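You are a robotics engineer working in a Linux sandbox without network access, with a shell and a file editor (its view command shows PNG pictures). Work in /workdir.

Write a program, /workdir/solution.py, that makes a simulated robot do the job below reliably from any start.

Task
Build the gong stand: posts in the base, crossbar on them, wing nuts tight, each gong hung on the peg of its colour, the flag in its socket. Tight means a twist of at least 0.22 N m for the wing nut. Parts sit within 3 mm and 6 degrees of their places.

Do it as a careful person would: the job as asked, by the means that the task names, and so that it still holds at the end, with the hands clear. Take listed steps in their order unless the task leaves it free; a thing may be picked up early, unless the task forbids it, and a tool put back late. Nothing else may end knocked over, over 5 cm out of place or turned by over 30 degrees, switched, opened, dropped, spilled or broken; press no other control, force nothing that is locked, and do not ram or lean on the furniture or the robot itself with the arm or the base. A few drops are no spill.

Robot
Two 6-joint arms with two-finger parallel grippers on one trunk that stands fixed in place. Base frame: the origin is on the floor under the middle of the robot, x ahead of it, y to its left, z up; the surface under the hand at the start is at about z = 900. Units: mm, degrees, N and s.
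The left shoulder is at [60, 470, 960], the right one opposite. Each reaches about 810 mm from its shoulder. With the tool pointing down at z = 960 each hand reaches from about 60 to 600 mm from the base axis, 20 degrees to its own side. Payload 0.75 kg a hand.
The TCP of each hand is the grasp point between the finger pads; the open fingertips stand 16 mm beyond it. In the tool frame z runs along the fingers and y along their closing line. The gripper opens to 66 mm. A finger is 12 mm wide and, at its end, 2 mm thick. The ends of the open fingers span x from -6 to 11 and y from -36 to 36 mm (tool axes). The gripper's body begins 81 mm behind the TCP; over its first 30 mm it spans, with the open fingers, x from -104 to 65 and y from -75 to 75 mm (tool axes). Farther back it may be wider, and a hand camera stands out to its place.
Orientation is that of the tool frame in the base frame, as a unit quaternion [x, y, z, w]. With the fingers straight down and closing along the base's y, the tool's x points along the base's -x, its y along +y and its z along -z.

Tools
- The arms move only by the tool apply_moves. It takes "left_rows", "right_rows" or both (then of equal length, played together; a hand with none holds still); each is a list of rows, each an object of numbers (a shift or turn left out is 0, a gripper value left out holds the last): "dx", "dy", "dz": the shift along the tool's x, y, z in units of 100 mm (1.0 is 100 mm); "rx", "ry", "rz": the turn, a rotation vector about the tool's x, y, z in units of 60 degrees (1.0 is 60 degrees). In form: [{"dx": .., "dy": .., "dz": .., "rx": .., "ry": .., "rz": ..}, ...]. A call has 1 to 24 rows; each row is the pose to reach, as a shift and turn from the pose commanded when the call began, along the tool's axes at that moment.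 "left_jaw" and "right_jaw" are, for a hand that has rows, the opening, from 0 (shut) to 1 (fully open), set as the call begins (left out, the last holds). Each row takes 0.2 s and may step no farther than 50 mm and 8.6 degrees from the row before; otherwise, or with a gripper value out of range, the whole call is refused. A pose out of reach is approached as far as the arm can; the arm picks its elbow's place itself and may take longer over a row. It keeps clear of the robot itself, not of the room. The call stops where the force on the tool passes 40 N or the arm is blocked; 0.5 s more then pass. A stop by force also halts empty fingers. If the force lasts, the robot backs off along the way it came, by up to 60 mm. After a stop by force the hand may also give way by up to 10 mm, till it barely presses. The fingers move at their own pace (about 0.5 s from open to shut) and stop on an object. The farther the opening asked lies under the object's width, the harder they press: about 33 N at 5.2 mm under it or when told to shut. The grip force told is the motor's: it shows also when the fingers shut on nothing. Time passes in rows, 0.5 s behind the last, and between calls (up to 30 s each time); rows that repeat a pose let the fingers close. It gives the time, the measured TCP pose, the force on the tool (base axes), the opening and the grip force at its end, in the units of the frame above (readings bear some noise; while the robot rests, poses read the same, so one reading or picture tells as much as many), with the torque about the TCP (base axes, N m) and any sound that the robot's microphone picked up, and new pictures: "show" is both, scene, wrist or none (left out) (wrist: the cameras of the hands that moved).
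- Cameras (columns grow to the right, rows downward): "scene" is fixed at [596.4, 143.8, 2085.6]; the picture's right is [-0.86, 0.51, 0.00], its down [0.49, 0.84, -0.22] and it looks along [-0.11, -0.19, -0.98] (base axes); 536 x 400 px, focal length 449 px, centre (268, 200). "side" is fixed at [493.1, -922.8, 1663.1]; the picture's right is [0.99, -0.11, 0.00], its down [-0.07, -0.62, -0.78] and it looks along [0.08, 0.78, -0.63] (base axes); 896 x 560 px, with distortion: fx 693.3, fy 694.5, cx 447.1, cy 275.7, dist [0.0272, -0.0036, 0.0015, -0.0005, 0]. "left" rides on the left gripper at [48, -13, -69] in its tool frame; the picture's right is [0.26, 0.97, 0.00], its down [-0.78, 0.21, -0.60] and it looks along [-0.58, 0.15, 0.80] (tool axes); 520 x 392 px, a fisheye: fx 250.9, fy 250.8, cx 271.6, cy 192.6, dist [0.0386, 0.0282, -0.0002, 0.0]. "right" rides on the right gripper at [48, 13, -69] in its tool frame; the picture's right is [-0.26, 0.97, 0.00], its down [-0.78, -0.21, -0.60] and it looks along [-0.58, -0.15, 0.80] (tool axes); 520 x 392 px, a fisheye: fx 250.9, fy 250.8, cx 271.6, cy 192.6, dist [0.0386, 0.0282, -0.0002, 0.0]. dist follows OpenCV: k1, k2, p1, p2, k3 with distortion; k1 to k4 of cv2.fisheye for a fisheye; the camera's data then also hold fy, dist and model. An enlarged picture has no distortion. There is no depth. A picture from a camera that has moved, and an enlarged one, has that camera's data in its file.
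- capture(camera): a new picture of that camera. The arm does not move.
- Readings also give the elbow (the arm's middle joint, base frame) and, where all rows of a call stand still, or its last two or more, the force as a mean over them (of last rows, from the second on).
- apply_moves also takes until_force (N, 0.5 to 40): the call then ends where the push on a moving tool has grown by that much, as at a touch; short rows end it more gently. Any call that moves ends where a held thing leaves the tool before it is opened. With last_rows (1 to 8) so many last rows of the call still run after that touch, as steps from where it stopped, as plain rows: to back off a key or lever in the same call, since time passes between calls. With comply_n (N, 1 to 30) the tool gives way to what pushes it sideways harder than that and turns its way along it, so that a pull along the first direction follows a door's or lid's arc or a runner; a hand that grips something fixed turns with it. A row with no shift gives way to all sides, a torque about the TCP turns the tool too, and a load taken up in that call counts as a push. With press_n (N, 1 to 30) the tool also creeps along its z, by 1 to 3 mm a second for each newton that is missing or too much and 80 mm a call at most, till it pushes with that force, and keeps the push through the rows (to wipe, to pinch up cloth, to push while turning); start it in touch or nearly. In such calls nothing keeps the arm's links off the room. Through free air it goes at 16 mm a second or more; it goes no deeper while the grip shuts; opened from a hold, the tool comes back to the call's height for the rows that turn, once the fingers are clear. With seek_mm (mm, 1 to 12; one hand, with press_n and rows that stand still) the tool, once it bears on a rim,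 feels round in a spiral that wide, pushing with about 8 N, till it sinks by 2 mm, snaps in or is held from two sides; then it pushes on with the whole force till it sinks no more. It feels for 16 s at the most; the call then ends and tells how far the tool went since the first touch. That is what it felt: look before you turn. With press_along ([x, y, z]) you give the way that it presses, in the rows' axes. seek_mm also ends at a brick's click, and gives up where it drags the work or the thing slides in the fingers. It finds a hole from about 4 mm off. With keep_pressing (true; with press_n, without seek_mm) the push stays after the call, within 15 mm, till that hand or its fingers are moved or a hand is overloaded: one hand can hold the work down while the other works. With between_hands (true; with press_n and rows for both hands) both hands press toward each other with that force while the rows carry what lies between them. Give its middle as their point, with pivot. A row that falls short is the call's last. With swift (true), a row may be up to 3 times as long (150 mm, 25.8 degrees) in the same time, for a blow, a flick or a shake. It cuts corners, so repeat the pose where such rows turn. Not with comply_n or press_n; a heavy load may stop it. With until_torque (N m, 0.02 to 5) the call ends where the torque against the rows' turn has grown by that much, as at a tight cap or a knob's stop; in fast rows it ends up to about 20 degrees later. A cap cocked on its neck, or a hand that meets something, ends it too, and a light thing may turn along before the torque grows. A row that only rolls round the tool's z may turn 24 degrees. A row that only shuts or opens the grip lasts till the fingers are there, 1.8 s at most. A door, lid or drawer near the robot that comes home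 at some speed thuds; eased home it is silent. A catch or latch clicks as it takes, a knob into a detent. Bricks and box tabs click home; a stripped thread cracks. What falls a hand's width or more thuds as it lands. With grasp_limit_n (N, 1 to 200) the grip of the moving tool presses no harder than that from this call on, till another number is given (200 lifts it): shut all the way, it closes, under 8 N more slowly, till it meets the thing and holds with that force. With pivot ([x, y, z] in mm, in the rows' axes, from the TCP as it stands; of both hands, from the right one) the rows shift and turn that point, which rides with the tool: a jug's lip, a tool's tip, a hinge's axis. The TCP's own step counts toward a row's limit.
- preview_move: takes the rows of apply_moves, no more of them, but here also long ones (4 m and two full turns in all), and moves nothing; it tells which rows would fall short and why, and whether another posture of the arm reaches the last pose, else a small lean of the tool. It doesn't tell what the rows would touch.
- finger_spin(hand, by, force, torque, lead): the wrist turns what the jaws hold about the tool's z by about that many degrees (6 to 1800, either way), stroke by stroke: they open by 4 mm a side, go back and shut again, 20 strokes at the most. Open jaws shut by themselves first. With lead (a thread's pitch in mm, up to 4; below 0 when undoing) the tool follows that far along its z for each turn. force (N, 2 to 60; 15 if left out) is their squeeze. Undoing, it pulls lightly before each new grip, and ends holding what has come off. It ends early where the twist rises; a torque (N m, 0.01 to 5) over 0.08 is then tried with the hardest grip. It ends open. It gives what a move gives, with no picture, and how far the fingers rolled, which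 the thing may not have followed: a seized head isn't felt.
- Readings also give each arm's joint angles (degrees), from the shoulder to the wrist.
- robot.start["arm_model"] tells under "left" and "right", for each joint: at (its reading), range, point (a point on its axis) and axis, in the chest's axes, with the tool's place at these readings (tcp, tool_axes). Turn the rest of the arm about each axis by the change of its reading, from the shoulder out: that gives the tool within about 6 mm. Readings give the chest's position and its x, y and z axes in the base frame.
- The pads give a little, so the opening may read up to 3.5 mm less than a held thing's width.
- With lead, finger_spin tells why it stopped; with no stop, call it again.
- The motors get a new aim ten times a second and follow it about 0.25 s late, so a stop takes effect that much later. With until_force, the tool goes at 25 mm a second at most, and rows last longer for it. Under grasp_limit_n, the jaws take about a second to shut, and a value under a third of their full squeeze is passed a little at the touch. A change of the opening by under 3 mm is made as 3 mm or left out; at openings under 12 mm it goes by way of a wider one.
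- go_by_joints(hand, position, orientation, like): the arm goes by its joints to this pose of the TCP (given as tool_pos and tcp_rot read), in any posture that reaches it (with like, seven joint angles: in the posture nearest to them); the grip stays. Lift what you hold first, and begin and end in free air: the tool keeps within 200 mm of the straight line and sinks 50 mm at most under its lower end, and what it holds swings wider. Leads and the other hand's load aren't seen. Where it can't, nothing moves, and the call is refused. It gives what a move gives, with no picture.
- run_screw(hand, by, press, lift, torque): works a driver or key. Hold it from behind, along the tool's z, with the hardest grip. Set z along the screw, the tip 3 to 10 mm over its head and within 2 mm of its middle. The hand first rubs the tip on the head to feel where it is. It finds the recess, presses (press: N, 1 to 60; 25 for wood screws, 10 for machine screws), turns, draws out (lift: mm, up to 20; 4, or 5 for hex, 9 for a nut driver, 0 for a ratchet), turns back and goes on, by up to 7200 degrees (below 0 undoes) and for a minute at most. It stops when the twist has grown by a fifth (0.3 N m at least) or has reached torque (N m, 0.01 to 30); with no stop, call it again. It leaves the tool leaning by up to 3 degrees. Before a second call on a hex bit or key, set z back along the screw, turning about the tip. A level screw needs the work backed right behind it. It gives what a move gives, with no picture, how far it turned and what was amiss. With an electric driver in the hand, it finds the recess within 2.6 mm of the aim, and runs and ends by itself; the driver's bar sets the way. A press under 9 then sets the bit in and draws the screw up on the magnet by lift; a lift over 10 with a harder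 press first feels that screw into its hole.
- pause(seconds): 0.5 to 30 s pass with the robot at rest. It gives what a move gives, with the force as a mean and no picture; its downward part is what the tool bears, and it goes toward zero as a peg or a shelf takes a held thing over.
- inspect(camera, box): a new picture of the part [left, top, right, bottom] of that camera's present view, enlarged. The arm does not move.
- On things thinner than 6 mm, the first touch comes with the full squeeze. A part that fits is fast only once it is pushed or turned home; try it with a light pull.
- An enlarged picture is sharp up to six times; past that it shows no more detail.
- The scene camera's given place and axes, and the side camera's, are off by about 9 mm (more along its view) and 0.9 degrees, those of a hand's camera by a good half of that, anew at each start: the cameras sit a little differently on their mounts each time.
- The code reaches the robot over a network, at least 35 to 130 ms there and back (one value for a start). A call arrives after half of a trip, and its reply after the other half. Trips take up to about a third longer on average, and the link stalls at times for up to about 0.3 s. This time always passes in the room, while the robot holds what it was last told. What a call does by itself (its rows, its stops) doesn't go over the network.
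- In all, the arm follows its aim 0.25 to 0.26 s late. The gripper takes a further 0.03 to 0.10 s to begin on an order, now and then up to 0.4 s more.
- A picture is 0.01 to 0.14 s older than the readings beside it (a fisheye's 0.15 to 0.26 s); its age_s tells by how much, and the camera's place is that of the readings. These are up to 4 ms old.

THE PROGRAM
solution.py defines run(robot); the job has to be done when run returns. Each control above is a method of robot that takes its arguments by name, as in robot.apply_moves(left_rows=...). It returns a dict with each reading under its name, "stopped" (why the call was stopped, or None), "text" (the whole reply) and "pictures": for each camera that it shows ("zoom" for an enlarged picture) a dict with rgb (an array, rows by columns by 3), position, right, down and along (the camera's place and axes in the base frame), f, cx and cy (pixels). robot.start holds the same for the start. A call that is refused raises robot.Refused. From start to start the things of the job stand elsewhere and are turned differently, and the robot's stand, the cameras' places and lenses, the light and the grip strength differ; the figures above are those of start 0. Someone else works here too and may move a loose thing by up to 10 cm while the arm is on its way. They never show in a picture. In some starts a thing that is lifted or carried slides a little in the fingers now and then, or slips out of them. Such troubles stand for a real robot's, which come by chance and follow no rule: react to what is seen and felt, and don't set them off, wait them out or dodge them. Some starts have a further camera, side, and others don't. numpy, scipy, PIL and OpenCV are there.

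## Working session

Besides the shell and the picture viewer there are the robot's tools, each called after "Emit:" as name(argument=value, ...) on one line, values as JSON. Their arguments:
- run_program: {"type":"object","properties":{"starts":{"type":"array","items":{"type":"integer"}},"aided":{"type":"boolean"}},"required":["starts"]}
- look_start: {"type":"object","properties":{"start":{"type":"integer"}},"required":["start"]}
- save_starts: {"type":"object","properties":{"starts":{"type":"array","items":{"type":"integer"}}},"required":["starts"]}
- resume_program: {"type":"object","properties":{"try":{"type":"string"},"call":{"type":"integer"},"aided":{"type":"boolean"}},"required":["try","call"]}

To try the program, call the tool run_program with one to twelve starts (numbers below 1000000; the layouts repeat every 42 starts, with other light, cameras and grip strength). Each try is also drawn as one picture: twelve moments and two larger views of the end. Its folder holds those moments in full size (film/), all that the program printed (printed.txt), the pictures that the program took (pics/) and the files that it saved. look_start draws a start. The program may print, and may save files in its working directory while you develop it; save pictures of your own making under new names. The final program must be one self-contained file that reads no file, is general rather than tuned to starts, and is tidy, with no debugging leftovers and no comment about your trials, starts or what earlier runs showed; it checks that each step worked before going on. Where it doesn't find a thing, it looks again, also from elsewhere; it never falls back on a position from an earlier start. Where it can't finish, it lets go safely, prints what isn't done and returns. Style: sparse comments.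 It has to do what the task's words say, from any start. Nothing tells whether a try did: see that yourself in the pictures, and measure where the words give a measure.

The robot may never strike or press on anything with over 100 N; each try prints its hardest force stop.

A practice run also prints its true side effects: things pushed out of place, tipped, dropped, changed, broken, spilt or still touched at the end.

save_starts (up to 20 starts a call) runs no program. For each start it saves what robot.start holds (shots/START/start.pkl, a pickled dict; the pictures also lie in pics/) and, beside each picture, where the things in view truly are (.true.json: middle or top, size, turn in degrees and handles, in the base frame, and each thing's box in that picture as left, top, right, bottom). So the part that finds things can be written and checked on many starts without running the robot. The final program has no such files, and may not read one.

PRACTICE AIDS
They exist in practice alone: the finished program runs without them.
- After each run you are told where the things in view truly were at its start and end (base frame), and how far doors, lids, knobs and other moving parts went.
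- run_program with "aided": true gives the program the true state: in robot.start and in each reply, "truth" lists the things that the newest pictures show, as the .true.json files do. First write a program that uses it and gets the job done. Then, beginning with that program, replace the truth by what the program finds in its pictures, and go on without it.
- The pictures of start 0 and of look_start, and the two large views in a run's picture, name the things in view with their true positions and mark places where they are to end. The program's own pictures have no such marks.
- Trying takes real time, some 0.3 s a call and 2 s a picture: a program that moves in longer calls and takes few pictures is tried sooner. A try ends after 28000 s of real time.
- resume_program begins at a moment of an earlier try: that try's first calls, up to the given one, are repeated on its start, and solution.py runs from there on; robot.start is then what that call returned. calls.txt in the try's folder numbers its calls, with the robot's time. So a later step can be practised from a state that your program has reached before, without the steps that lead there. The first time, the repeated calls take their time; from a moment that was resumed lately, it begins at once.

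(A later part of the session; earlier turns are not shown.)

```bash
cd /workdir/src; cat s70_join.py s75_nuts.py s80_job.py
```

```text
# ---------------------------------------------------------------- putting a held thing into its seat

def headroom(thing):
    return 15 + thing.kind.size / 15


class Seat:
    """The place of a held thing. It goes in against the way out, and at the entry each tip meets its target's rim."""

    def __init__(self, hold, goal, out, entry, tips):
        self.arm, self.thing, self.world = hold.arm, hold.arm.held, hold.arm.world
        self.goal, self.way, self.entry = goal, goal()[:3, :3].T @ out, entry
        self.targets, self.tips = list(tips), np.array(list(tips.values()), float)
        self.eyes, self.posture = [], hold.q

    @property
    def out(self):
        return self.goal()[:3, :3] @ self.way

    @property
    def mouths(self):
        return at(self.goal(), self.tips) + self.entry * self.out

    def tool(self, height, aside=0.0):
        return shifted(self.goal(), height * self.out + aside) @ inv(self.thing.W) @ self.arm.W

    def misses(self):
        return at(self.thing.W, self.tips) - at(self.goal(), self.tips)

    def height(self):
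        return (self.misses() @ self.out).max()

    def watch(self):
        """Brings the other hand's camera to a side from which it adds the most."""
        arm, helper = self.arm, self.world.other(self.arm)
        mouth = min(self.mouths, key=lambda p: norm(p - helper.stand[:3, 3]))
        own = unit(arm.camera.W[:3, 3] - mouth)
        later = [self.tool(self.entry), self.tool(0), backed(self.tool(0), 50)]
        keep_off = [b for W in later for b in arm.boxes(arm.nearest(W, arm.q), arm.width + PLAY)]
        keep_off += placed_boxes(self.thing.kind.boxes, self.goal())

        def cost_of(ways, _):
            return 8 * (ways @ own) ** 2 + 12 * (ways @ self.out - .3) ** 2

        self.eyes = [arm.name] + ["scene"] * (len(self.tips) > 1)
        try:
            go(helper, vantage(helper, mouth + box_points(*3 * [(-12, 0, 12)]), (150, 340), cost_of, keep_off))
            self.eyes.append(helper.name)
        except Trouble:
            park(helper)
            self.eyes = [arm.name, "scene"]

    def look(self, size=24):
        for target, mouth, tip in zip(self.targets, self.mouths, self.tips):
            points = np.r_[mouth + box_points(*3 * [(-size, size)]), [at(self.thing.W, tip)]]
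            seen = [self.world.look(eye, [target, self.thing], points, 3) for eye in self.eyes]
            for thing, verdicts in zip((target, self.thing), zip(*seen)):
                if False in verdicts and True not in verdicts and not self.world.sight(thing, self.eyes):
                    raise Slipped(self.arm) if thing is self.arm.held else Lost(thing)

    def hover(self, height, within=.5, aside=0.0):
        low = self.entry + 2 - (self.misses() @ self.out).min()
        if height > self.entry and low > 4:
            self.arm.line(shifted(self.arm.W, (low + 2) * self.out), 6, touching=True)
        W = self.tool(height, aside)
        self.arm.line(W, 8)
        self.arm.settle(W, within, at(inv(self.arm.W) @ self.thing.W, self.tips.mean(0)), self.out)

    def feel_round(self, height, radius):
        side = frame(self.out, (1, 1, 1))[:, 0]
        ring = [self.tool(height, radius * rot(self.out, a) @ side) for a in range(0, 361, 45)]
        self.arm.play(self.arm.path_through(ring + 2 * [self.tool(height)]), touching=True)

    def touched(self):
        self.world.jostle()
        self.thing.loosen((.3, .05, .3, .5, 1, .5), self.arm.W @ pose((4.5, 0, 10)))
        self.look()

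    def enter(self, depth=9):
        """Lines up at the rim by sight and goes in; where it bears on the rim, it feels round."""
        arm = self.arm
        go(arm, arm.nearest(self.tool(self.entry + headroom(self.thing)), self.posture))
        check_held(arm)
        self.watch()
        self.look()
        self.hover(self.entry + 6, 1.5)
        self.look()
        for attempt in range(6):
            self.hover(self.entry + 2.5)
            arm.line(self.tool(self.entry - depth), 5, touching=True)
            if attempt:
                self.feel_round(self.entry - depth, 1 + attempt * .7)
            self.touched()
            if self.height() < self.entry - 3.5:
                return
        self.hover(self.entry + headroom(self.thing), 3)
        raise Trouble("the %s doesn't go in" % self.thing.name)

    def push_home(self):
        for attempt in range(3):
            for height in (0, -3, -7, -12):
                if self.height() > .6 or not height:
                    self.arm.line(self.tool(height), 6, touching=True)
            if attempt:
                self.feel_round(-8, 2 * attempt)
            self.touched()
            if self.height() < 2:
                self.arm.line(self.tool(self.height()), touching=True)
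                return
        self.arm.line(self.tool(self.entry + 15), 6, touching=True)
        raise Trouble("the %s sticks" % self.thing.name)

    def release(self, parent, sigmas, sinks=0.0):
        """Lets go, and checks that the thing stays in its place."""
        thing = self.thing
        let_go(self.arm)
        thing.attach(parent)
        self.world.jostle()
        thing.loosen(sigmas, thing.W @ pose(self.tips.mean(0)))
        self.look(45)
        thing.mounted = np.linalg.norm(self.misses() + sinks * Z, axis=1).max() < 4
        if not thing.mounted:
            raise Trouble("the %s didn't stay in its place" % thing.name)


def fetch(world, thing, target, places, out, entry, tip=(0, 0, 0), suits=lambda W: 0):
    """Takes a thing to one of its places on the target; gives the seat."""
    goals = [target.W @ place for place in places]
    hold = bring(world, thing, goals, (entry + headroom(thing)) * out, 35 * Z, suits)
    place = next(place for place, goal in zip(places, goals) if goal is hold.W)
    return Seat(hold, lambda: target.W @ place, out, entry, {target: tip})


def turned(point, step):
    return [pose(point, rot(Z, a)) for a in range(0, 360, step)]


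def set_post(world, post, x):
    seat = fetch(world, post, world.base, turned((x, 0, 8), 90), Z, 26)
    seat.enter()
    seat.push_home()
    seat.release(world.base, (.5, .5, 1, 1, 1, 1))


def lay_bar(world):
    def goal():
        a, b = (at(post.W, SHOULDER * Z) for post in world.posts)
        across = np.cross(Z, b - a)
        return pose((a + b) / 2, frame(np.cross(b - a, across), across))

    hold = bring(world, world.bar, [goal()], (26 + headroom(world.bar)) * Z, 30 * Z)
    seat = Seat(hold, goal, Z, 26, {post: (x, 0, 0) for post, x in zip(world.posts, (-SPAN, SPAN))})
    seat.enter()
    seat.push_home()
    seat.release(world.base, (.5, .5, 1, 1, 1, 1))


def start_nut(world, nut, post):
    seat = fetch(world, nut, post, turned(132 * Z, 15), Z, 6)
    seat.enter(8)
    seat.release(post, (.3, .3, 1, 1, 1, 3))


def hang_gong(world, colour):
    bar, gong, hole = world.bar, world.gongs[colour], GONG_WIDTH[colour] + 16
    seat = fetch(world, gong, bar, turned((world.pegs[colour], -25, 7 - hole), 180), -bar.W[:3, 1], 12, hole * Z)
    seat.enter(12)
    seat.hover(0, .7, -3.2 * Z)
    seat.release(bar, (.5, 1, .5, 3, 3, 5), 3.2)


def set_flag(world):
    bar = world.bar
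    seat = fetch(world, world.flag, bar, turned(14 * Z, 30), Z, 13.5,
                 suits=lambda W: 60 * (angle(W[:3, 0], bar.W[:3, 0]) > 10))
    seat.enter()
    seat.push_home()
    seat.release(bar, (.5, .5, 1, 2, 2, 3))
# ---------------------------------------------------------------- tightening the wing nuts

SEATED = SHOULDER + 14
STROKE = 200
FORK = 19
TIGHT = .38


def fork_pose(arm, centre, yaw, tilt):
    """The fingertips on both sides of a point, with the tool leaning toward the shoulder."""
    outward = unit((centre - arm.stand[:3, 3]) * (1, 1, 0))
    R = rot(np.cross(outward, Z), tilt) @ frame(-Z, rot(Z, yaw) @ X)
    return pose(centre - R @ (4, 0, 16), R)


def least_tilt(arm, centre):
    tilts = np.arange(0, 46, 3)
    poses = np.array([fork_pose(arm, centre, 0, tilt) for tilt in tilts])
    spare = arm.chain.solve(inv(arm.foot.W) @ poses)[1]
    return float(np.interp(11, spare, tilts))


def draw_near(arm, post):
    """Slides one end of the stand toward the arm, till the hand can stand nearly upright over its nut."""
    world, base = arm.world, arm.world.base
    far = next(other for other in world.posts if other is not post).W[:3, 3]
    stud = at(post.W, (SEATED + 12) * Z)
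    boxes = world.fixed_boxes([thing for thing in world.things if thing.rides_on(base)])[1:]
    need = min(base.kind.cloud.gaps(base.W, boxes)[0] - 1, 5)
    options = []
    for turn, slide in itertools.product(range(-20, 21, 2), range(-30, 31, 10)):
        d = np.r_[slide * base.W[:3, 0], 0, 0, turn]
        way = [twist(share * d, far) for share in np.linspace(.2, 1, 5)]
        cost = 10 * max(least_tilt(arm, at(way[-1], stud)) - 11, 0) + 2 * abs(turn) + abs(slide)
        if base.kind.cloud.gaps([move @ base.W for move in way], boxes).min() > need:
            options.append((cost, way))
    way = min(options, key=lambda option: option[0])[1]
    shift = at(way[-1], stud) - stud
    if norm(shift) < 8:
        return
    grips = [grip for grip in post.kind.grips if at(grip.T, (4.5, 0, 9))[2] < 70]
    found = holds(arm, [post.W], shift, grips, world.fixed_boxes([post]), PLAY)
    if not found:
        raise Trouble("no grip to draw the stand near")
    reach_for(min(found, key=lambda h: h.cost + at(h.grip.T, (4.5, 0, 9))[2] / 3), post)
    start = arm.W
    arm.play(arm.path_through([between(start, way[-1] @ start, t) for t in eased(12)]), touching=True)
    arm.set_jaw(arm.width + PLAY)
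    moved = untwist(arm.W @ inv(start), stud)
    base.T = twist(moved * (1, 1, 0, 0, 0, 1), stud) @ base.T
    base.loosen((3, 3, 0, 0, 0, 3), pose(stud))
    arm.line(backed(arm.W, 45))
    world.jostle()
    if not world.sight(base, ("scene", arm.name)):
        raise Lost(base)
    world.look("scene", [world.bar])
    world.look(arm.name, [base, post])


def turn_fork(arm, fork, span):
    """One stroke, in small steps once the nut bears; gives how far it went and the twist that it met."""
    start, back, torque, stopped = arm.W, 0.0, 0.0, None
    for _ in range(30):
        gently = torque > .12 or stopped
        goal = min(back + 4, span) if gently else span
        path = arm.path_through([fork(a) for a in np.linspace(back, goal, int((goal - back) / 7) + 3)[1:]])
        stopped = arm.play(path, touching=True, **({} if gently else dict(until_torque=.15)))
        back = (yaw_of(start[:3, 1]) - yaw_of(arm.W[:3, 1]) + 60) % 360 - 60 if stopped else goal
        torque = 0.0 if stopped else arm.wrench[5]
        if back >= span or torque > TIGHT or arm.width > FORK + 5 or norm(arm.wrench[:3]) > 12:
            break
    return back, torque


def tighten(world, nut, post):
    """Runs a nut down by its wings, the fingers standing beside its boss like a fork, till the twist is reached."""
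    arm = min(world.arms, key=lambda arm: norm(post.centre - arm.stand[:3, 3]))
    for _ in range(2):
        if least_tilt(arm, at(post.W, (SEATED + 12) * Z)) > 14:
            draw_near(arm, post)

    def fork(back, up=0.0):
        centre = at(nut.W, 7 * Z) + up * Z
        return fork_pose(arm, centre, yaw - back, least_tilt(arm, centre + 5 * Z))

    def first_posture(up):
        centre, wings = at(nut.W, 7 * Z) + up * Z, yaw_of(nut.W[:3, 0])
        options = [(q, a) for a in (wings + 80, wings + 260)
                   for q in arm.solve(fork_pose(arm, centre, a, least_tilt(arm, centre + 5 * Z)))[0]
                   if abs(q[3]) < 90 and q[5] > arm.chain.low[5] + 6]
        return min(options, key=lambda option: option[0][5])

    def see():
        near = at(nut.W, box_points((-25, 25), (-25, 25), (-40, 25)))
        if False in world.look(arm.name, [post, world.bar], near, 3):
            world.base.loosen((2, 2, 0, 0, 0, 3), nut.W)
            if not world.sight(world.base, ("scene",)):
                raise Lost(world.base)
            world.look(arm.name, [post, world.bar], near, 3)
        if not world.sight(nut, (arm.name,)):
            raise Lost(nut)

    arm.set_jaw(50)
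    q, yaw = first_posture(35)
    go(arm, q)
    see()
    for _ in range(24):
        q, yaw = first_posture(6)
        arm.play(joint_path(arm.q, q, 4 + int(np.abs(q - arm.q).max() / 22)), swift=True)
        see()
        arm.line(fork(0))
        arm.settle(fork(0), 1.2, tries=4)
        arm.set_jaw(FORK)
        back, torque = turn_fork(arm, fork, min(STROKE, arm.chain.high[5] - 5 - arm.q[5]))
        turn = max(back + (yaw_of(nut.W[:3, 0]) + 45 - yaw + 90) % 180 - 90, 0)
        arm.line(fork(back - 10), touching=True)
        arm.set_jaw(50)
        nut.T = nut.T @ pose((0, 0, -turn / 360), rot(Z, -turn))
        nut.loosen((.3, .3, .2, .7, .7, 12))
        world.jostle()
        arm.line(fork(back - 10, 6))
        if torque > TIGHT:
            arm.line(fork(back - 10, 35))
            see()
            if at(inv(world.bar.W), nut.W[:3, 3])[2] > SEATED - SHOULDER + 2.5:
                raise Trouble("a wing nut binds before it is down")
            world.tight.append(nut)
            return
    raise Trouble("a wing nut doesn't come tight")
# ---------------------------------------------------------------- the job

def clear_view(world):
    for arm in world.arms:
        if not arm.held:
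            park(arm)


def locate(world, thing, survey=None):
    """Finds a thing on the bench, from above or else with a hand's camera."""
    last = thing.centre if norm(thing.W[:3, 3]) else None
    if (survey or Survey(world)).find(thing):
        return
    spots = [np.array([x, y, world.table]) for x in (340, 500) for y in (-380, -130, 130, 380)]
    for spot in spots if last is None else [np.r_[last[:2], world.table]] + sorted(spots, key=lambda p: norm(p - last)):
        arm = min((arm for arm in world.arms if not arm.held), key=lambda arm: norm(spot - arm.stand[:3, 3]))
        try:
            go(arm, vantage(arm, spot[None], (280, 400), lambda ways, _: -10 * ways[:, 2]))
        except Trouble:
            continue
        if Survey(world, arm.name).find(thing):
            return
    raise Trouble("the %s is nowhere to be seen" % thing.name)


def fill_holders(world, survey):
    """Believes the posts, the flag and the gongs into their holders, as the pictures show them."""
    holder, things = world.post_holder, (*world.posts, world.flag)
    layouts = [[pose(R=rot(Z, a)) @ pose((x, 0, 5)) for x in (-50, 0, 50)] for a in (0, 180)]
    view = world.picture("scene", at(holder.W, box_points((-90, 90), (-20, 20), (0, 140))))
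    fits = [Fit(view, [(thing.kind.shape, holder.W @ T) for thing, T in zip(things, layout)],
                np.diag([2, 2, 2, .5, .5, .5]), holder.centre, world.screens("scene")) for layout in layouts]
    for thing, T in zip(things, layouts[int(fits[1].quality > fits[0].quality)]):
        thing.put(holder.W @ T, (.5, .5, .3, 1.5, 1.5, 3), holder)
        thing.found = True
    holder = world.gong_holder
    plates = [at(holder.W @ T, box_points((-9, 9), (-2, 2), (15, 55))) for T in GONG_SLOTS]
    for colour, T in zip(survey.match_colours(plates), GONG_SLOTS):
        world.gongs[colour].put(holder.W @ T, (.5, .3, .2, 1, .3, .7), holder)
        world.gongs[colour].found = True


def get_ready(world):
    world.clutter = [box((200, 1200), (-900, 900), (world.table, world.table + 160))]
    for arm in world.arms:
        arm.go_by_joints(arm.q - (0, 3, 0, 0, 0, 0))
    clear_view(world)
    survey = Survey(world)
    world.rim = survey.outline()
    for thing in (world.base, world.gong_holder, world.post_holder):
        locate(world, thing, survey)
    fill_holders(world, survey)
    locate(world, world.bar, survey)
    collars = [at(world.bar.W, box_points((x - 4, x + 4), (-18, -11), (10, 13))) for x in PEGS]
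    world.pegs = dict(zip(survey.match_colours(collars), PEGS))
    world.clutter = survey.clutter()
    for arm, holder in zip(world.arms, sorted((world.gong_holder, world.post_holder), key=lambda h: -h.centre[1])):
        front = world.base.centre - 40 * X
        middle = (front + holder.centre) / 2
        calibrate(arm, [middle, front, holder.centre, middle, front, middle])
        park(arm)
    for nut in world.nuts:
        locate(world, nut, survey)
    world.rim, world.clutter = survey.outline(), survey.clutter()


def refind(world, thing):
    """Looks for a thing that isn't where it was thought to be; what it stood in may have been moved with it."""
    clear_view(world)
    carrier = thing
    while isinstance(carrier.parent, Thing):
        carrier = carrier.parent
    if carrier is not thing:
        if not world.sight(carrier, ("scene",)):
            locate(world, carrier)
        if second_look(world, thing):
            return
    thing.mounted = False
    locate(world, thing)


def second_look(world, thing):
    arm = min((arm for arm in world.arms if not arm.held), key=lambda arm: norm(thing.centre - arm.stand[:3, 3]))
    go(arm, vantage(arm, at(thing.W, thing.kind.points[::7]), (170, 300), lambda ways, _: 5 * (ways[:, 2] - .5) ** 2))
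    return world.sight(thing, (arm.name, "scene"))


def shed(arm):
    """Empties a hand whose hold can't be trusted, low over a free spot if something is still in it."""
    world, thing = arm.world, arm.held
    if arm.width > 2:
        arm.grip = arm.grip._replace(width=arm.width)
        boxes, inside = world.fixed_boxes(), inv(arm.W) @ thing.W
        spots, cramped = free_spots(world, thing, boxes)
        for spot in spots[np.argsort(cramped + np.linalg.norm(spots[:, :3, 3] - arm.W[:3, 3], axis=1) / 30)[:60]]:
            W = pose(spot[:3, 3], frame(unit(spot[:3, 3] - arm.stand[:3, 3]) - 2 * Z, arm.W[:3, 1]))
            W[2, 3] += world.table + 6 - min(at(W @ inside, thing.kind.points)[:, 2].min(), W[2, 3] - 25)
            found = holds(arm, [W @ inside], 30 * Z, [arm.grip._replace(T=inv(inside))], boxes, PLAY)
            if found:
                go(arm, arm.nearest(shifted(W, 30 * Z), found[0].q))
                arm.line(W, 6)
                break
    thing.found = False
    let_go(arm, 30)


def persist(world, step, tries=6):
    """Does a step, finding again what was moved or has fallen; gives the reason if it can't."""
    reason = None
    for _ in range(tries):
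        try:
            if isinstance(reason, Slipped) and reason.arm.held:
                thing = reason.arm.held
                shed(reason.arm)
                reason = Lost(thing)
            if isinstance(reason, Lost):
                refind(world, reason.thing)
            step()
            return None
        except Trouble as trouble:
            world.report(trouble)
            reason = trouble
    return reason


def steps_of(world):
    (left, right), do = world.posts, functools.partial
    nuts = sorted(world.nuts, key=lambda nut: -nut.centre[1])
    colours = sorted(COLOURS, key=lambda colour: world.gongs[colour].centre[0])
    return ([("a post in the base", do(set_post, world, post, x)) for post, x in ((left, -SPAN), (right, SPAN))]
            + [("the crossbar on the posts", do(lay_bar, world))]
            + [("a wing nut on its stud", do(start_nut, world, nut, post)) for nut, post in zip(nuts, world.posts)]
            + [("a wing nut tight", do(tighten, world, nut, post)) for nut, post in zip(nuts, world.posts)]
            + [("the %s gong on its peg" % colour, do(hang_gong, world, colour)) for colour in colours]
            + [("the flag in its socket", do(set_flag, world))])
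```

```bash
cd /workdir/dev; cat h.py m1.py res.py kinsim.py dbg.py build.py ed.py off.py
```

```text
# ---- dev harness
import pickle, io, time, sys, glob, traceback
np.set_printoptions(precision=2,suppress=True,linewidth=200)
T0=time.time(); LOGF=[]
def log(*a):
    LOGF.append('[%d %.0f/%.0f] '%(NCALL[0],SIMT[0],time.time()-T0)+' '.join(str(np.round(x,2)) if isinstance(x,(np.ndarray,float)) else str(x) for x in a))
    open('log.txt','a').write(LOGF[-1]+'\n')
NCALL=[0]; SIMT=[0]; TRUTH={}
class Counting:
    def __init__(s,r): s.r=r; s.start=r.start; s.Refused=r.Refused
    def __getattr__(s,n):
        def f(**k):
            r=getattr(s.r,n)(**k); NCALL[0]+=1
            if r.get('stopped'): log('STOP',n,r['stopped'])
            if 'sound' in r or 'ound' in r.get('text',''): log('SOUND',r.get('sound'),[l for l in r['text'].split('\n') if 'ound' in l])
            if 't' in r: SIMT[0]=r['t']
            if r.get('truth'): TRUTH['last']=r['truth']
            return r
        return f
NPIC=[0]
def _note(self,view,camera,thing,placed,others,fit):
    NPIC[0]+=1; name=getattr(thing,'name','fingers').replace(' ','_')
    im=view.rgb[:,:,::-1].copy()
    for d,col in((np.zeros(6),(0,0,255)),(fit.d,(0,255,0))):
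        for p in fit.outline(view,d).uv[::1 if col[1] else 2]: cv2.circle(im,tuple(int(x*16) for x in p),10,col,-1,cv2.LINE_AA,4)
    cv2.putText(im,'%.2f'%fit.quality,(4,30),0,.5,(0,255,255),1)
    cv2.imwrite('f%04d_%s_%s.jpg'%(NCALL[0],camera,name),im,[1,75])
    log('  fit',camera,name,'q %.2f sup %d'%(fit.quality,fit.support),fit.d.round(1),'sd',np.sqrt(np.diag(fit.root@fit.root.T)).round(1))
World.note=_note
class _P(pickle.Pickler):
    def persistent_id(s,o):
        if isinstance(o,Counting): return ('robot',)
        if isinstance(o,Kind): return ('kind',s.kinds[id(o)])
        if isinstance(o,type) and globals().get(o.__name__) is o and o.__module__==World.__module__: return ('cls',o.__name__)
    def reducer_override(s,o):
        if type(o).__module__==World.__module__ and not isinstance(o,(type,tuple)) and hasattr(o,'__dict__') and not callable(o):
            return object.__new__,(type(o),),o.__dict__
        if isinstance(o,(Grip,Hold)): return type(o),tuple(o)
        return NotImplemented
def checkpoint(w,tag,extra=None):
    f=open('ck_%s.pkl'%tag,'wb'); p=_P(f); p.kinds={id(t.kind):i for i,t in enumerate(w.things)}
    for v in w.whole.values(): v.maps={}
    p.dump((w,NCALL[0],extra)); f.close(); log('CHECKPOINT',tag,'call',NCALL[0])
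def restore(robot,path):
    class Rb: start=pickle.load(open('/workdir/shots/0/start.pkl','rb'))
    kinds=[t.kind for t in World(Rb).things]
    class U(pickle.Unpickler):
        def persistent_load(s,i): return robot if i[0]=='robot' else kinds[i[1]] if i[0]=='kind' else globals()[i[1]]
    w,NCALL[0],extra=U(open(path,'rb')).load(); return w,extra
GONG_SLOT=dict(white=(0,-38),yellow=(58,38),orange=(-58,38),red=(-58,-38),green=(0,38),blue=(58,-38))
def from_truth(w,T):
    g=lambda n:[t for t in T if t['name']==n]
    def put(th,t,z=900,sg=(2,2,.1,.05,.05,1.5)):
        R=rot(Z,t['yaw']); c=np.array(t['centre'])-R@th.kind.centre; c[2]=z
        th.put(pose(c,R),sg); th.found=True
    b=dict(g('gong stand base')[0]); b['yaw']=b['yaw']%180-180; put(w.base,b); put(w.bar,g('crossbar')[0])
    ps=g('square post'); fl=g('wind flag')[0]; ps.sort(key=lambda t:-norm(np.subtract(t['centre'],fl['centre'])))
    put(w.post_holder,ps[1])
    t=g('white gong')[0]; put(w.gong_holder,dict(yaw=t['yaw'],centre=t['centre']+rot(Z,t['yaw'])@(0,38,0)))
    for p,x in zip(w.posts,(-50,0)): p.put(w.post_holder.W@pose((x,0,5)),(.5,.5,.2,.7,.7,1.5),w.post_holder); p.found=True
    w.flag.put(w.post_holder.W@pose((50,0,4.7)),(.4,.4,.3,2,2,4),w.post_holder); w.flag.found=True
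    for c,th in w.gongs.items(): th.put(w.gong_holder.W@pose((*GONG_SLOT[c],5)),(.5,.3,.2,1,.3,.7),w.gong_holder); th.found=True
    for n,t in zip(w.nuts,g('wing nut')):
        W=pose((*t['centre'][:2],908.5),rot(Z,t['yaw'])@rot(X,90))@pose((0,0,-11.5)); n.put(W,(2,.1,2,1,3,6)); n.found=True
    w.front=w.bar.centre[0]-30
def guarded(f):
    def run(robot):
        try: f(Counting(robot))
        except Exception: log(traceback.format_exc()); print(traceback.format_exc()[-900:])
        print('calls',NCALL[0],'real %.0f'%(time.time()-T0))
    return run
def snap(w,tag,points,cam='side',margin=30):
    p=w.robot.start['pictures'].get(cam) if 'pictures' in w.robot.start else None
    v=w.whole[cam]; uv=v.pixels(np.reshape(points,(-1,3))); c=uv.mean(0); h=np.ptp(uv,axis=0).max()/2+margin*v.scale(np.reshape(points,(-1,3))[0])
    b=np.clip([c[0]-h*1.6,c[1]-h,c[0]+h*1.6,c[1]+h],0,[v.width,v.height]*2)
    r=w.robot.inspect(camera=cam,box=b.tolist()); cv2.imwrite('s%04d_%s.jpg'%(NCALL[0],tag),r['pictures']['zoom']['rgb'][:,:,::-1])
def tr(name):
    return [(t['centre'],t['yaw']) for t in TRUTH.get('last',[]) if name in t['name']]
_send=Arm.send
def _send2(self,aims,jaw=None,**how):
    r=_send(self,aims,jaw,**how)
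    open('moves.txt','a').write(' '.join(map(str,[NCALL[0],self.side,*self.aim.round(3),*self.q.round(3),*self.wrench,*self.way.round(2),*self.bias.round(3),self.width]))+'\n')
    return r
Arm.send=_send2

def _report(self,t):
    tb=traceback.extract_tb(t.__traceback__); log('TROUBLE',type(t).__name__,t,'<'.join(f.name for f in tb[:0:-1]))
World.report=_report
def _wrap(name,owner=None):
    f=getattr(owner,name) if owner else globals()[name]
    def g(*a,**k):
        t=time.time(); r=f(*a,**k)
        if name=='plan': log('plan %.1fs'%(time.time()-t),a[1].name,*[(h.arm.name,round(float(h.cost),1),h.grip.T[:3,2].round(1),h.grip.T[:3,3].round()) for h in r])
        elif owner is Seat: log('seat',name,a[1:] if name=='hover' else '',a[0].misses().ravel().round(1),a[0].arm.wrench[:3])
        elif name=='close_on': log('closed',a[0].name,a[1].name,a[0].width,a[2].width)
        else: log(name,'%.1fs'%(time.time()-t),*[getattr(x,'name','') for x in a])
        return r
    setattr(owner,name,g) if owner else globals().__setitem__(name,g)
for _n in ('plan','close_on','pass_to','put_down','shed','refind','draw_near','locate','calibrate'): _wrap(_n)
for _n in ('hover','touched','release','watch'): _wrap(_n,Seat)

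_tv=top_view
def top_view(w,c):
    v=_tv(w,c); cv2.imwrite('top%04d.jpg'%NCALL[0],v.rgb[:,:,::-1]); pickle.dump(dict(rgb=v.rgb,f=v.focal[0],position=v.T[:3,3],cx=v.centre[0]+.5,cy=v.centre[1]+.5,right=X,down=-Y,along=-Z),open('top%04d.pkl'%NCALL[0],'wb')); return v
def order_of(w,x):
    return x
@guarded
def run(robot):
    w=World(robot); get_ready(w)
    log(*[(th.name,th.centre[:2].round().tolist()) for th in w.things],w.pegs)
    for k,(name,step) in enumerate(steps_of(w)):
        checkpoint(w,str(k))
        why=persist(w,step)
        log('STEP',k,name,why or 'done')
        if why: print('not done',name,why); break
    checkpoint(w,'end')
    clear_view(w)
    print('troubles',sum('TROUBLE' in l for l in LOGF),'sim',SIMT[0])
import sys,glob,os
# usage: res.py run tag k0 k1
run,tag,k0,k1=sys.argv[1:5]
p=glob.glob('/workdir/runs/%s*/ck_%s.pkl'%(run,tag))[0]
open('/tmp/r1.py','w').write(open('/workdir/dev/r1.py').read().replace('%r',repr((p,int(k0),int(k1))),1))
os.system('cd /workdir/dev; python3 build.py h.py /tmp/r1.py')
print(os.path.basename(os.path.dirname(p)),[l for l in open(os.path.dirname(p)+'/log.txt') if 'CHECKPOINT '+tag+' ' in l])
# kinematic stand-in for the robot: tests planning and routing only
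exec(open('/workdir/dev/off.py').read())
import numpy as np
EXPECT={}; STROKES=collections.Counter(); ROWS=[0]; NR=np.random.default_rng(1)
def _send(self,aims,jaw=None,**how):
    ROWS[0]+=len(aims)+2.5
    if jaw is not None: self.width=max(jaw,EXPECT.pop('w',0)) if jaw==0 else jaw
    self.aim=aims[-1]; self.joints.read=self.aim+(NR.normal(size=6)*.05 if jaw is None else 0); self.joints.nudge(0); self.wrench=np.zeros(6)
Arm.send=_send
Arm.lag=lambda s,q,w:np.zeros(6)
Arm.go_by_joints=lambda s,q:s.send([q])
_obs=World.observe; World.note=lambda *a:None
World.look=lambda s,c,things,*a,**k:[True]*len(things)
World.picture=lambda *a,**k:None
World.observe=lambda *a,**k:True
World.see_fingers=lambda *a,**k:True
_co=close_on
def close_on(arm,thing,grip): EXPECT['w']=grip.width-.7; _co(arm,thing,grip)
_to=take_over
def take_over(arm,thing):
    _to(arm,thing); P=arm.W@pose((4.5,0,10)); d=NR.normal(size=6)*(.6,0,.6,.5,1.2,.5)
    thing.T=inv(arm.W)@P@twist(d,0*Z)@inv(P)@thing.W
def turn_fork(arm,fork,span):
    arm.play(arm.path_through([fork(a) for a in np.linspace(0,span,30)[1:]]),touching=True)
    STROKES[arm.name]+=1
    if STROKES[arm.name]%3==0:
        n=min(arm.world.nuts,key=lambda n:norm(n.centre-arm.W[:3,3])); n.T[2,3]=126.5; return span,.5
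    return span,0.
_rel=Seat.release
def release(s,*a):
    s.thing.T=inv(s.arm.W)@shifted(s.goal(),-Z*(a[2] if len(a)>2 else 0)); _rel(s,*a)
Seat.release=release
def world_of(s):
    class Rb: start=start(s)
    w=World(Rb); T=truth(s); w.robot=None
    from_truth(w,T); w.pegs=dict(zip(COLOURS,PEGS))
    for t in w.things: t.fade(0); t.loosen(6*[.01])
    v=w.whole['scene']
    for t in 2*[w.base,w.bar,w.gong_holder,w.post_holder]:
        t.loosen((.5,.5,.1,.1,.1,.5)); _obs(w,v,'scene',t,least=.35)
    v.T=w.cameras['scene'].W
    World.picture=lambda *a,**k:v
    global top_view
    def tv(world,camera):
        (x0,x1),(y0,y1)=AREA; x,y=np.meshgrid(np.arange(x0,x1),np.arange(y1,y0,-1)); uv=v.pixels(np.dstack([x,y,np.full(x.shape,900.)])); eye=v.T[:3,3]
        return View(dict(rgb=np.clip(v.sample(uv),1,255)*v.inside(uv,0)[...,None],f=eye[2]-900,position=eye,cx=eye[0]-x0+.5,cy=y1-eye[1]+.5,right=X,down=-Y,along=-Z))
    top_view=tv; sv=Survey(w); w.rim=sv.outline()
    own=[t for t in w.things]
    w.clutter=[b for b in sv.clutter() if b[0][0,3]>w.base.centre[0]+30 and min(t.kind.cloud.gaps(t.W,[b])[0] for t in own)>8]
    World.picture=lambda *a,**k:None
    clear_view(w)
    return w
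LINES=[]
def log(*a): LINES.append(' '.join(str(np.round(x,2)) if isinstance(x,(np.ndarray,float)) else str(x) for x in a))
def job(w,tag,k0=0):
    b0=w.base.W.copy(); out=[]; t0=time.time(); ROWS[0]=0; STROKES.clear()
    for k,(name,step) in enumerate(steps_of(w)):
        if k<k0: continue
        n=len(LINES); why=persist(w,step,3); L=LINES[n:]
        out.append('%s%s%s%s%s'%(k,'h'*sum(l.startswith('pass_to') for l in L),'r'*sum(l.startswith('put_down') for l in L),'d'*sum(l.startswith('draw_near') for l in L),'!'*sum(l.startswith('TROUBLE') for l in L)))
        for l in [l for l in L if l.startswith('TROUBLE')][:1]: out.append('['+l[16:130]+']')
        if why: checkpoint(w,'%s_%d'%(tag,k)); out.append('FAIL'); break
    print(tag,' '.join(o for o in out if not o.isdigit()),'| cpu %.0f move %.0f base %.0f %.0f'%(time.time()-t0,ROWS[0]*.2,norm((w.base.W-b0)[:3,3]),angle(w.base.W[:3,0],b0[:3,0])),flush=True)
if __name__=='__main__':
    for s in sys.argv[1:]:
        job(ck(s,'0') if '_' in s else world_of(int(s)),s)
exec(open('off.py').read())
def why(w,thing,goals,way,lift):
    boxes=w.fixed_boxes([thing]); kind=thing.kind
    print(thing.name,thing.W[:3].round(1).tolist(),[a.held and a.held.name for a in w.arms],'goal',goals[0][:3,3].round())
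    for arm in w.arms:
        f=holds(arm,[thing.W],lift,kind.grips,boxes,PLAY); f0=holds(arm,[thing.W],lift,kind.grips,boxes[:1],PLAY)
        l=holds(arm,goals,way,kind.grips,boxes,6); l0=holds(arm,goals,way,kind.grips,boxes[:1],6)
        def d(hs):
            o={}
            for h in hs:
                k=(round(h.grip.T[2,3]+11*h.grip.T[2,2]+4.5*h.grip.T[2,0]),)
                o.setdefault(k,set()).add(round(np.degrees(np.arctan2(h.grip.T[1,2],-h.grip.T[2,2]))/15)*15)
            return {k:sorted(v) for k,v in o.items()}
        print(arm.name,'first',d(f),'\n   free',d(f0),'\n   last',d(l),'\n   free',d(l0))
def ok(tag): return restore(None,'/tmp/off/ck_%s.pkl'%tag)[0]
def why_gong(w,c):
    bar=w.bar; why(w,w.gongs[c],[bar.W@p for p in turned((w.pegs[c],-25,7-GONG_WIDTH[c]-16),180)],-29*bar.W[:3,1],35*Z)
def why_nut(w,k):
    n=[n for n in sorted(w.nuts,key=lambda n:-n.centre[1]) if not n.mounted][0]
    why(w,n,[w.posts[k].W@p for p in turned(132*Z,15)],23*Z,35*Z)
def plot(w):
    v=w.whole['scene']; (x0,x1),(y0,y1)=AREA; x,y=np.meshgrid(np.arange(x0,x1),np.arange(y1,y0,-1)); im=v.sample(v.pixels(np.dstack([x,y,np.full(x.shape,900.)]))).astype(np.uint8).copy()
    def bx(b,c):
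        T,h=b; p=at(T,box_points(*zip(-h,h)))[:,:2]; cv2.polylines(im,[cv2.convexHull(np.c_[p[:,0]-x0,y1-p[:,1]].astype(np.int32))],True,c,1)
    for b in w.clutter: bx(b,(255,0,0) if b[1][2]>40 else (255,255,0) if b[1][2]>20 else (0,255,255))
    for t in w.things:
        for b in t.boxes: bx(b,(0,255,0))
    return np.rot90(im)
import sys,glob
# usage: build.py [extra files...]  -> solution.py
src=[open(f).read().strip('\n') for f in sorted(glob.glob('/workdir/src/s*.py'))+sys.argv[1:]]
open('/workdir/solution.py','w').write('\n\n\n'.join(src)+'\n')
import glob
def sub(f,a,b,n=1):
    f=glob.glob('/workdir/src/s%s*'%f)[0] if f[0]!='/' else f
    s=open(f).read(); assert a in s,(f,a); open(f,'w').write(s.replace(a,b,n))
import sys; sys.path.insert(0,'/workdir/dev'); exec(open('/workdir/dev/lib.py').read())
import os; os.makedirs('/tmp/off',exist_ok=True); os.chdir('/tmp/off')
exec(open('/workdir/dev/h.py').read())
def ck(run,tag): return restore(None,glob.glob('/workdir/runs/%s*/ck_%s.pkl'%(run,tag))[0])[0]
def log(*a): print(*[np.round(x,2) if isinstance(x,(np.ndarray,float)) else x for x in a])
```

```bash
cd /workdir/dev; python3 build.py h.py m1.py; export OMP_NUM_THREADS=1 OPENBLAS_NUM_THREADS=1; (nohup python3 kinsim.py $(seq 0 29) > /tmp/kin1.txt 2>&1 &)
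```

```text
(no output)
```

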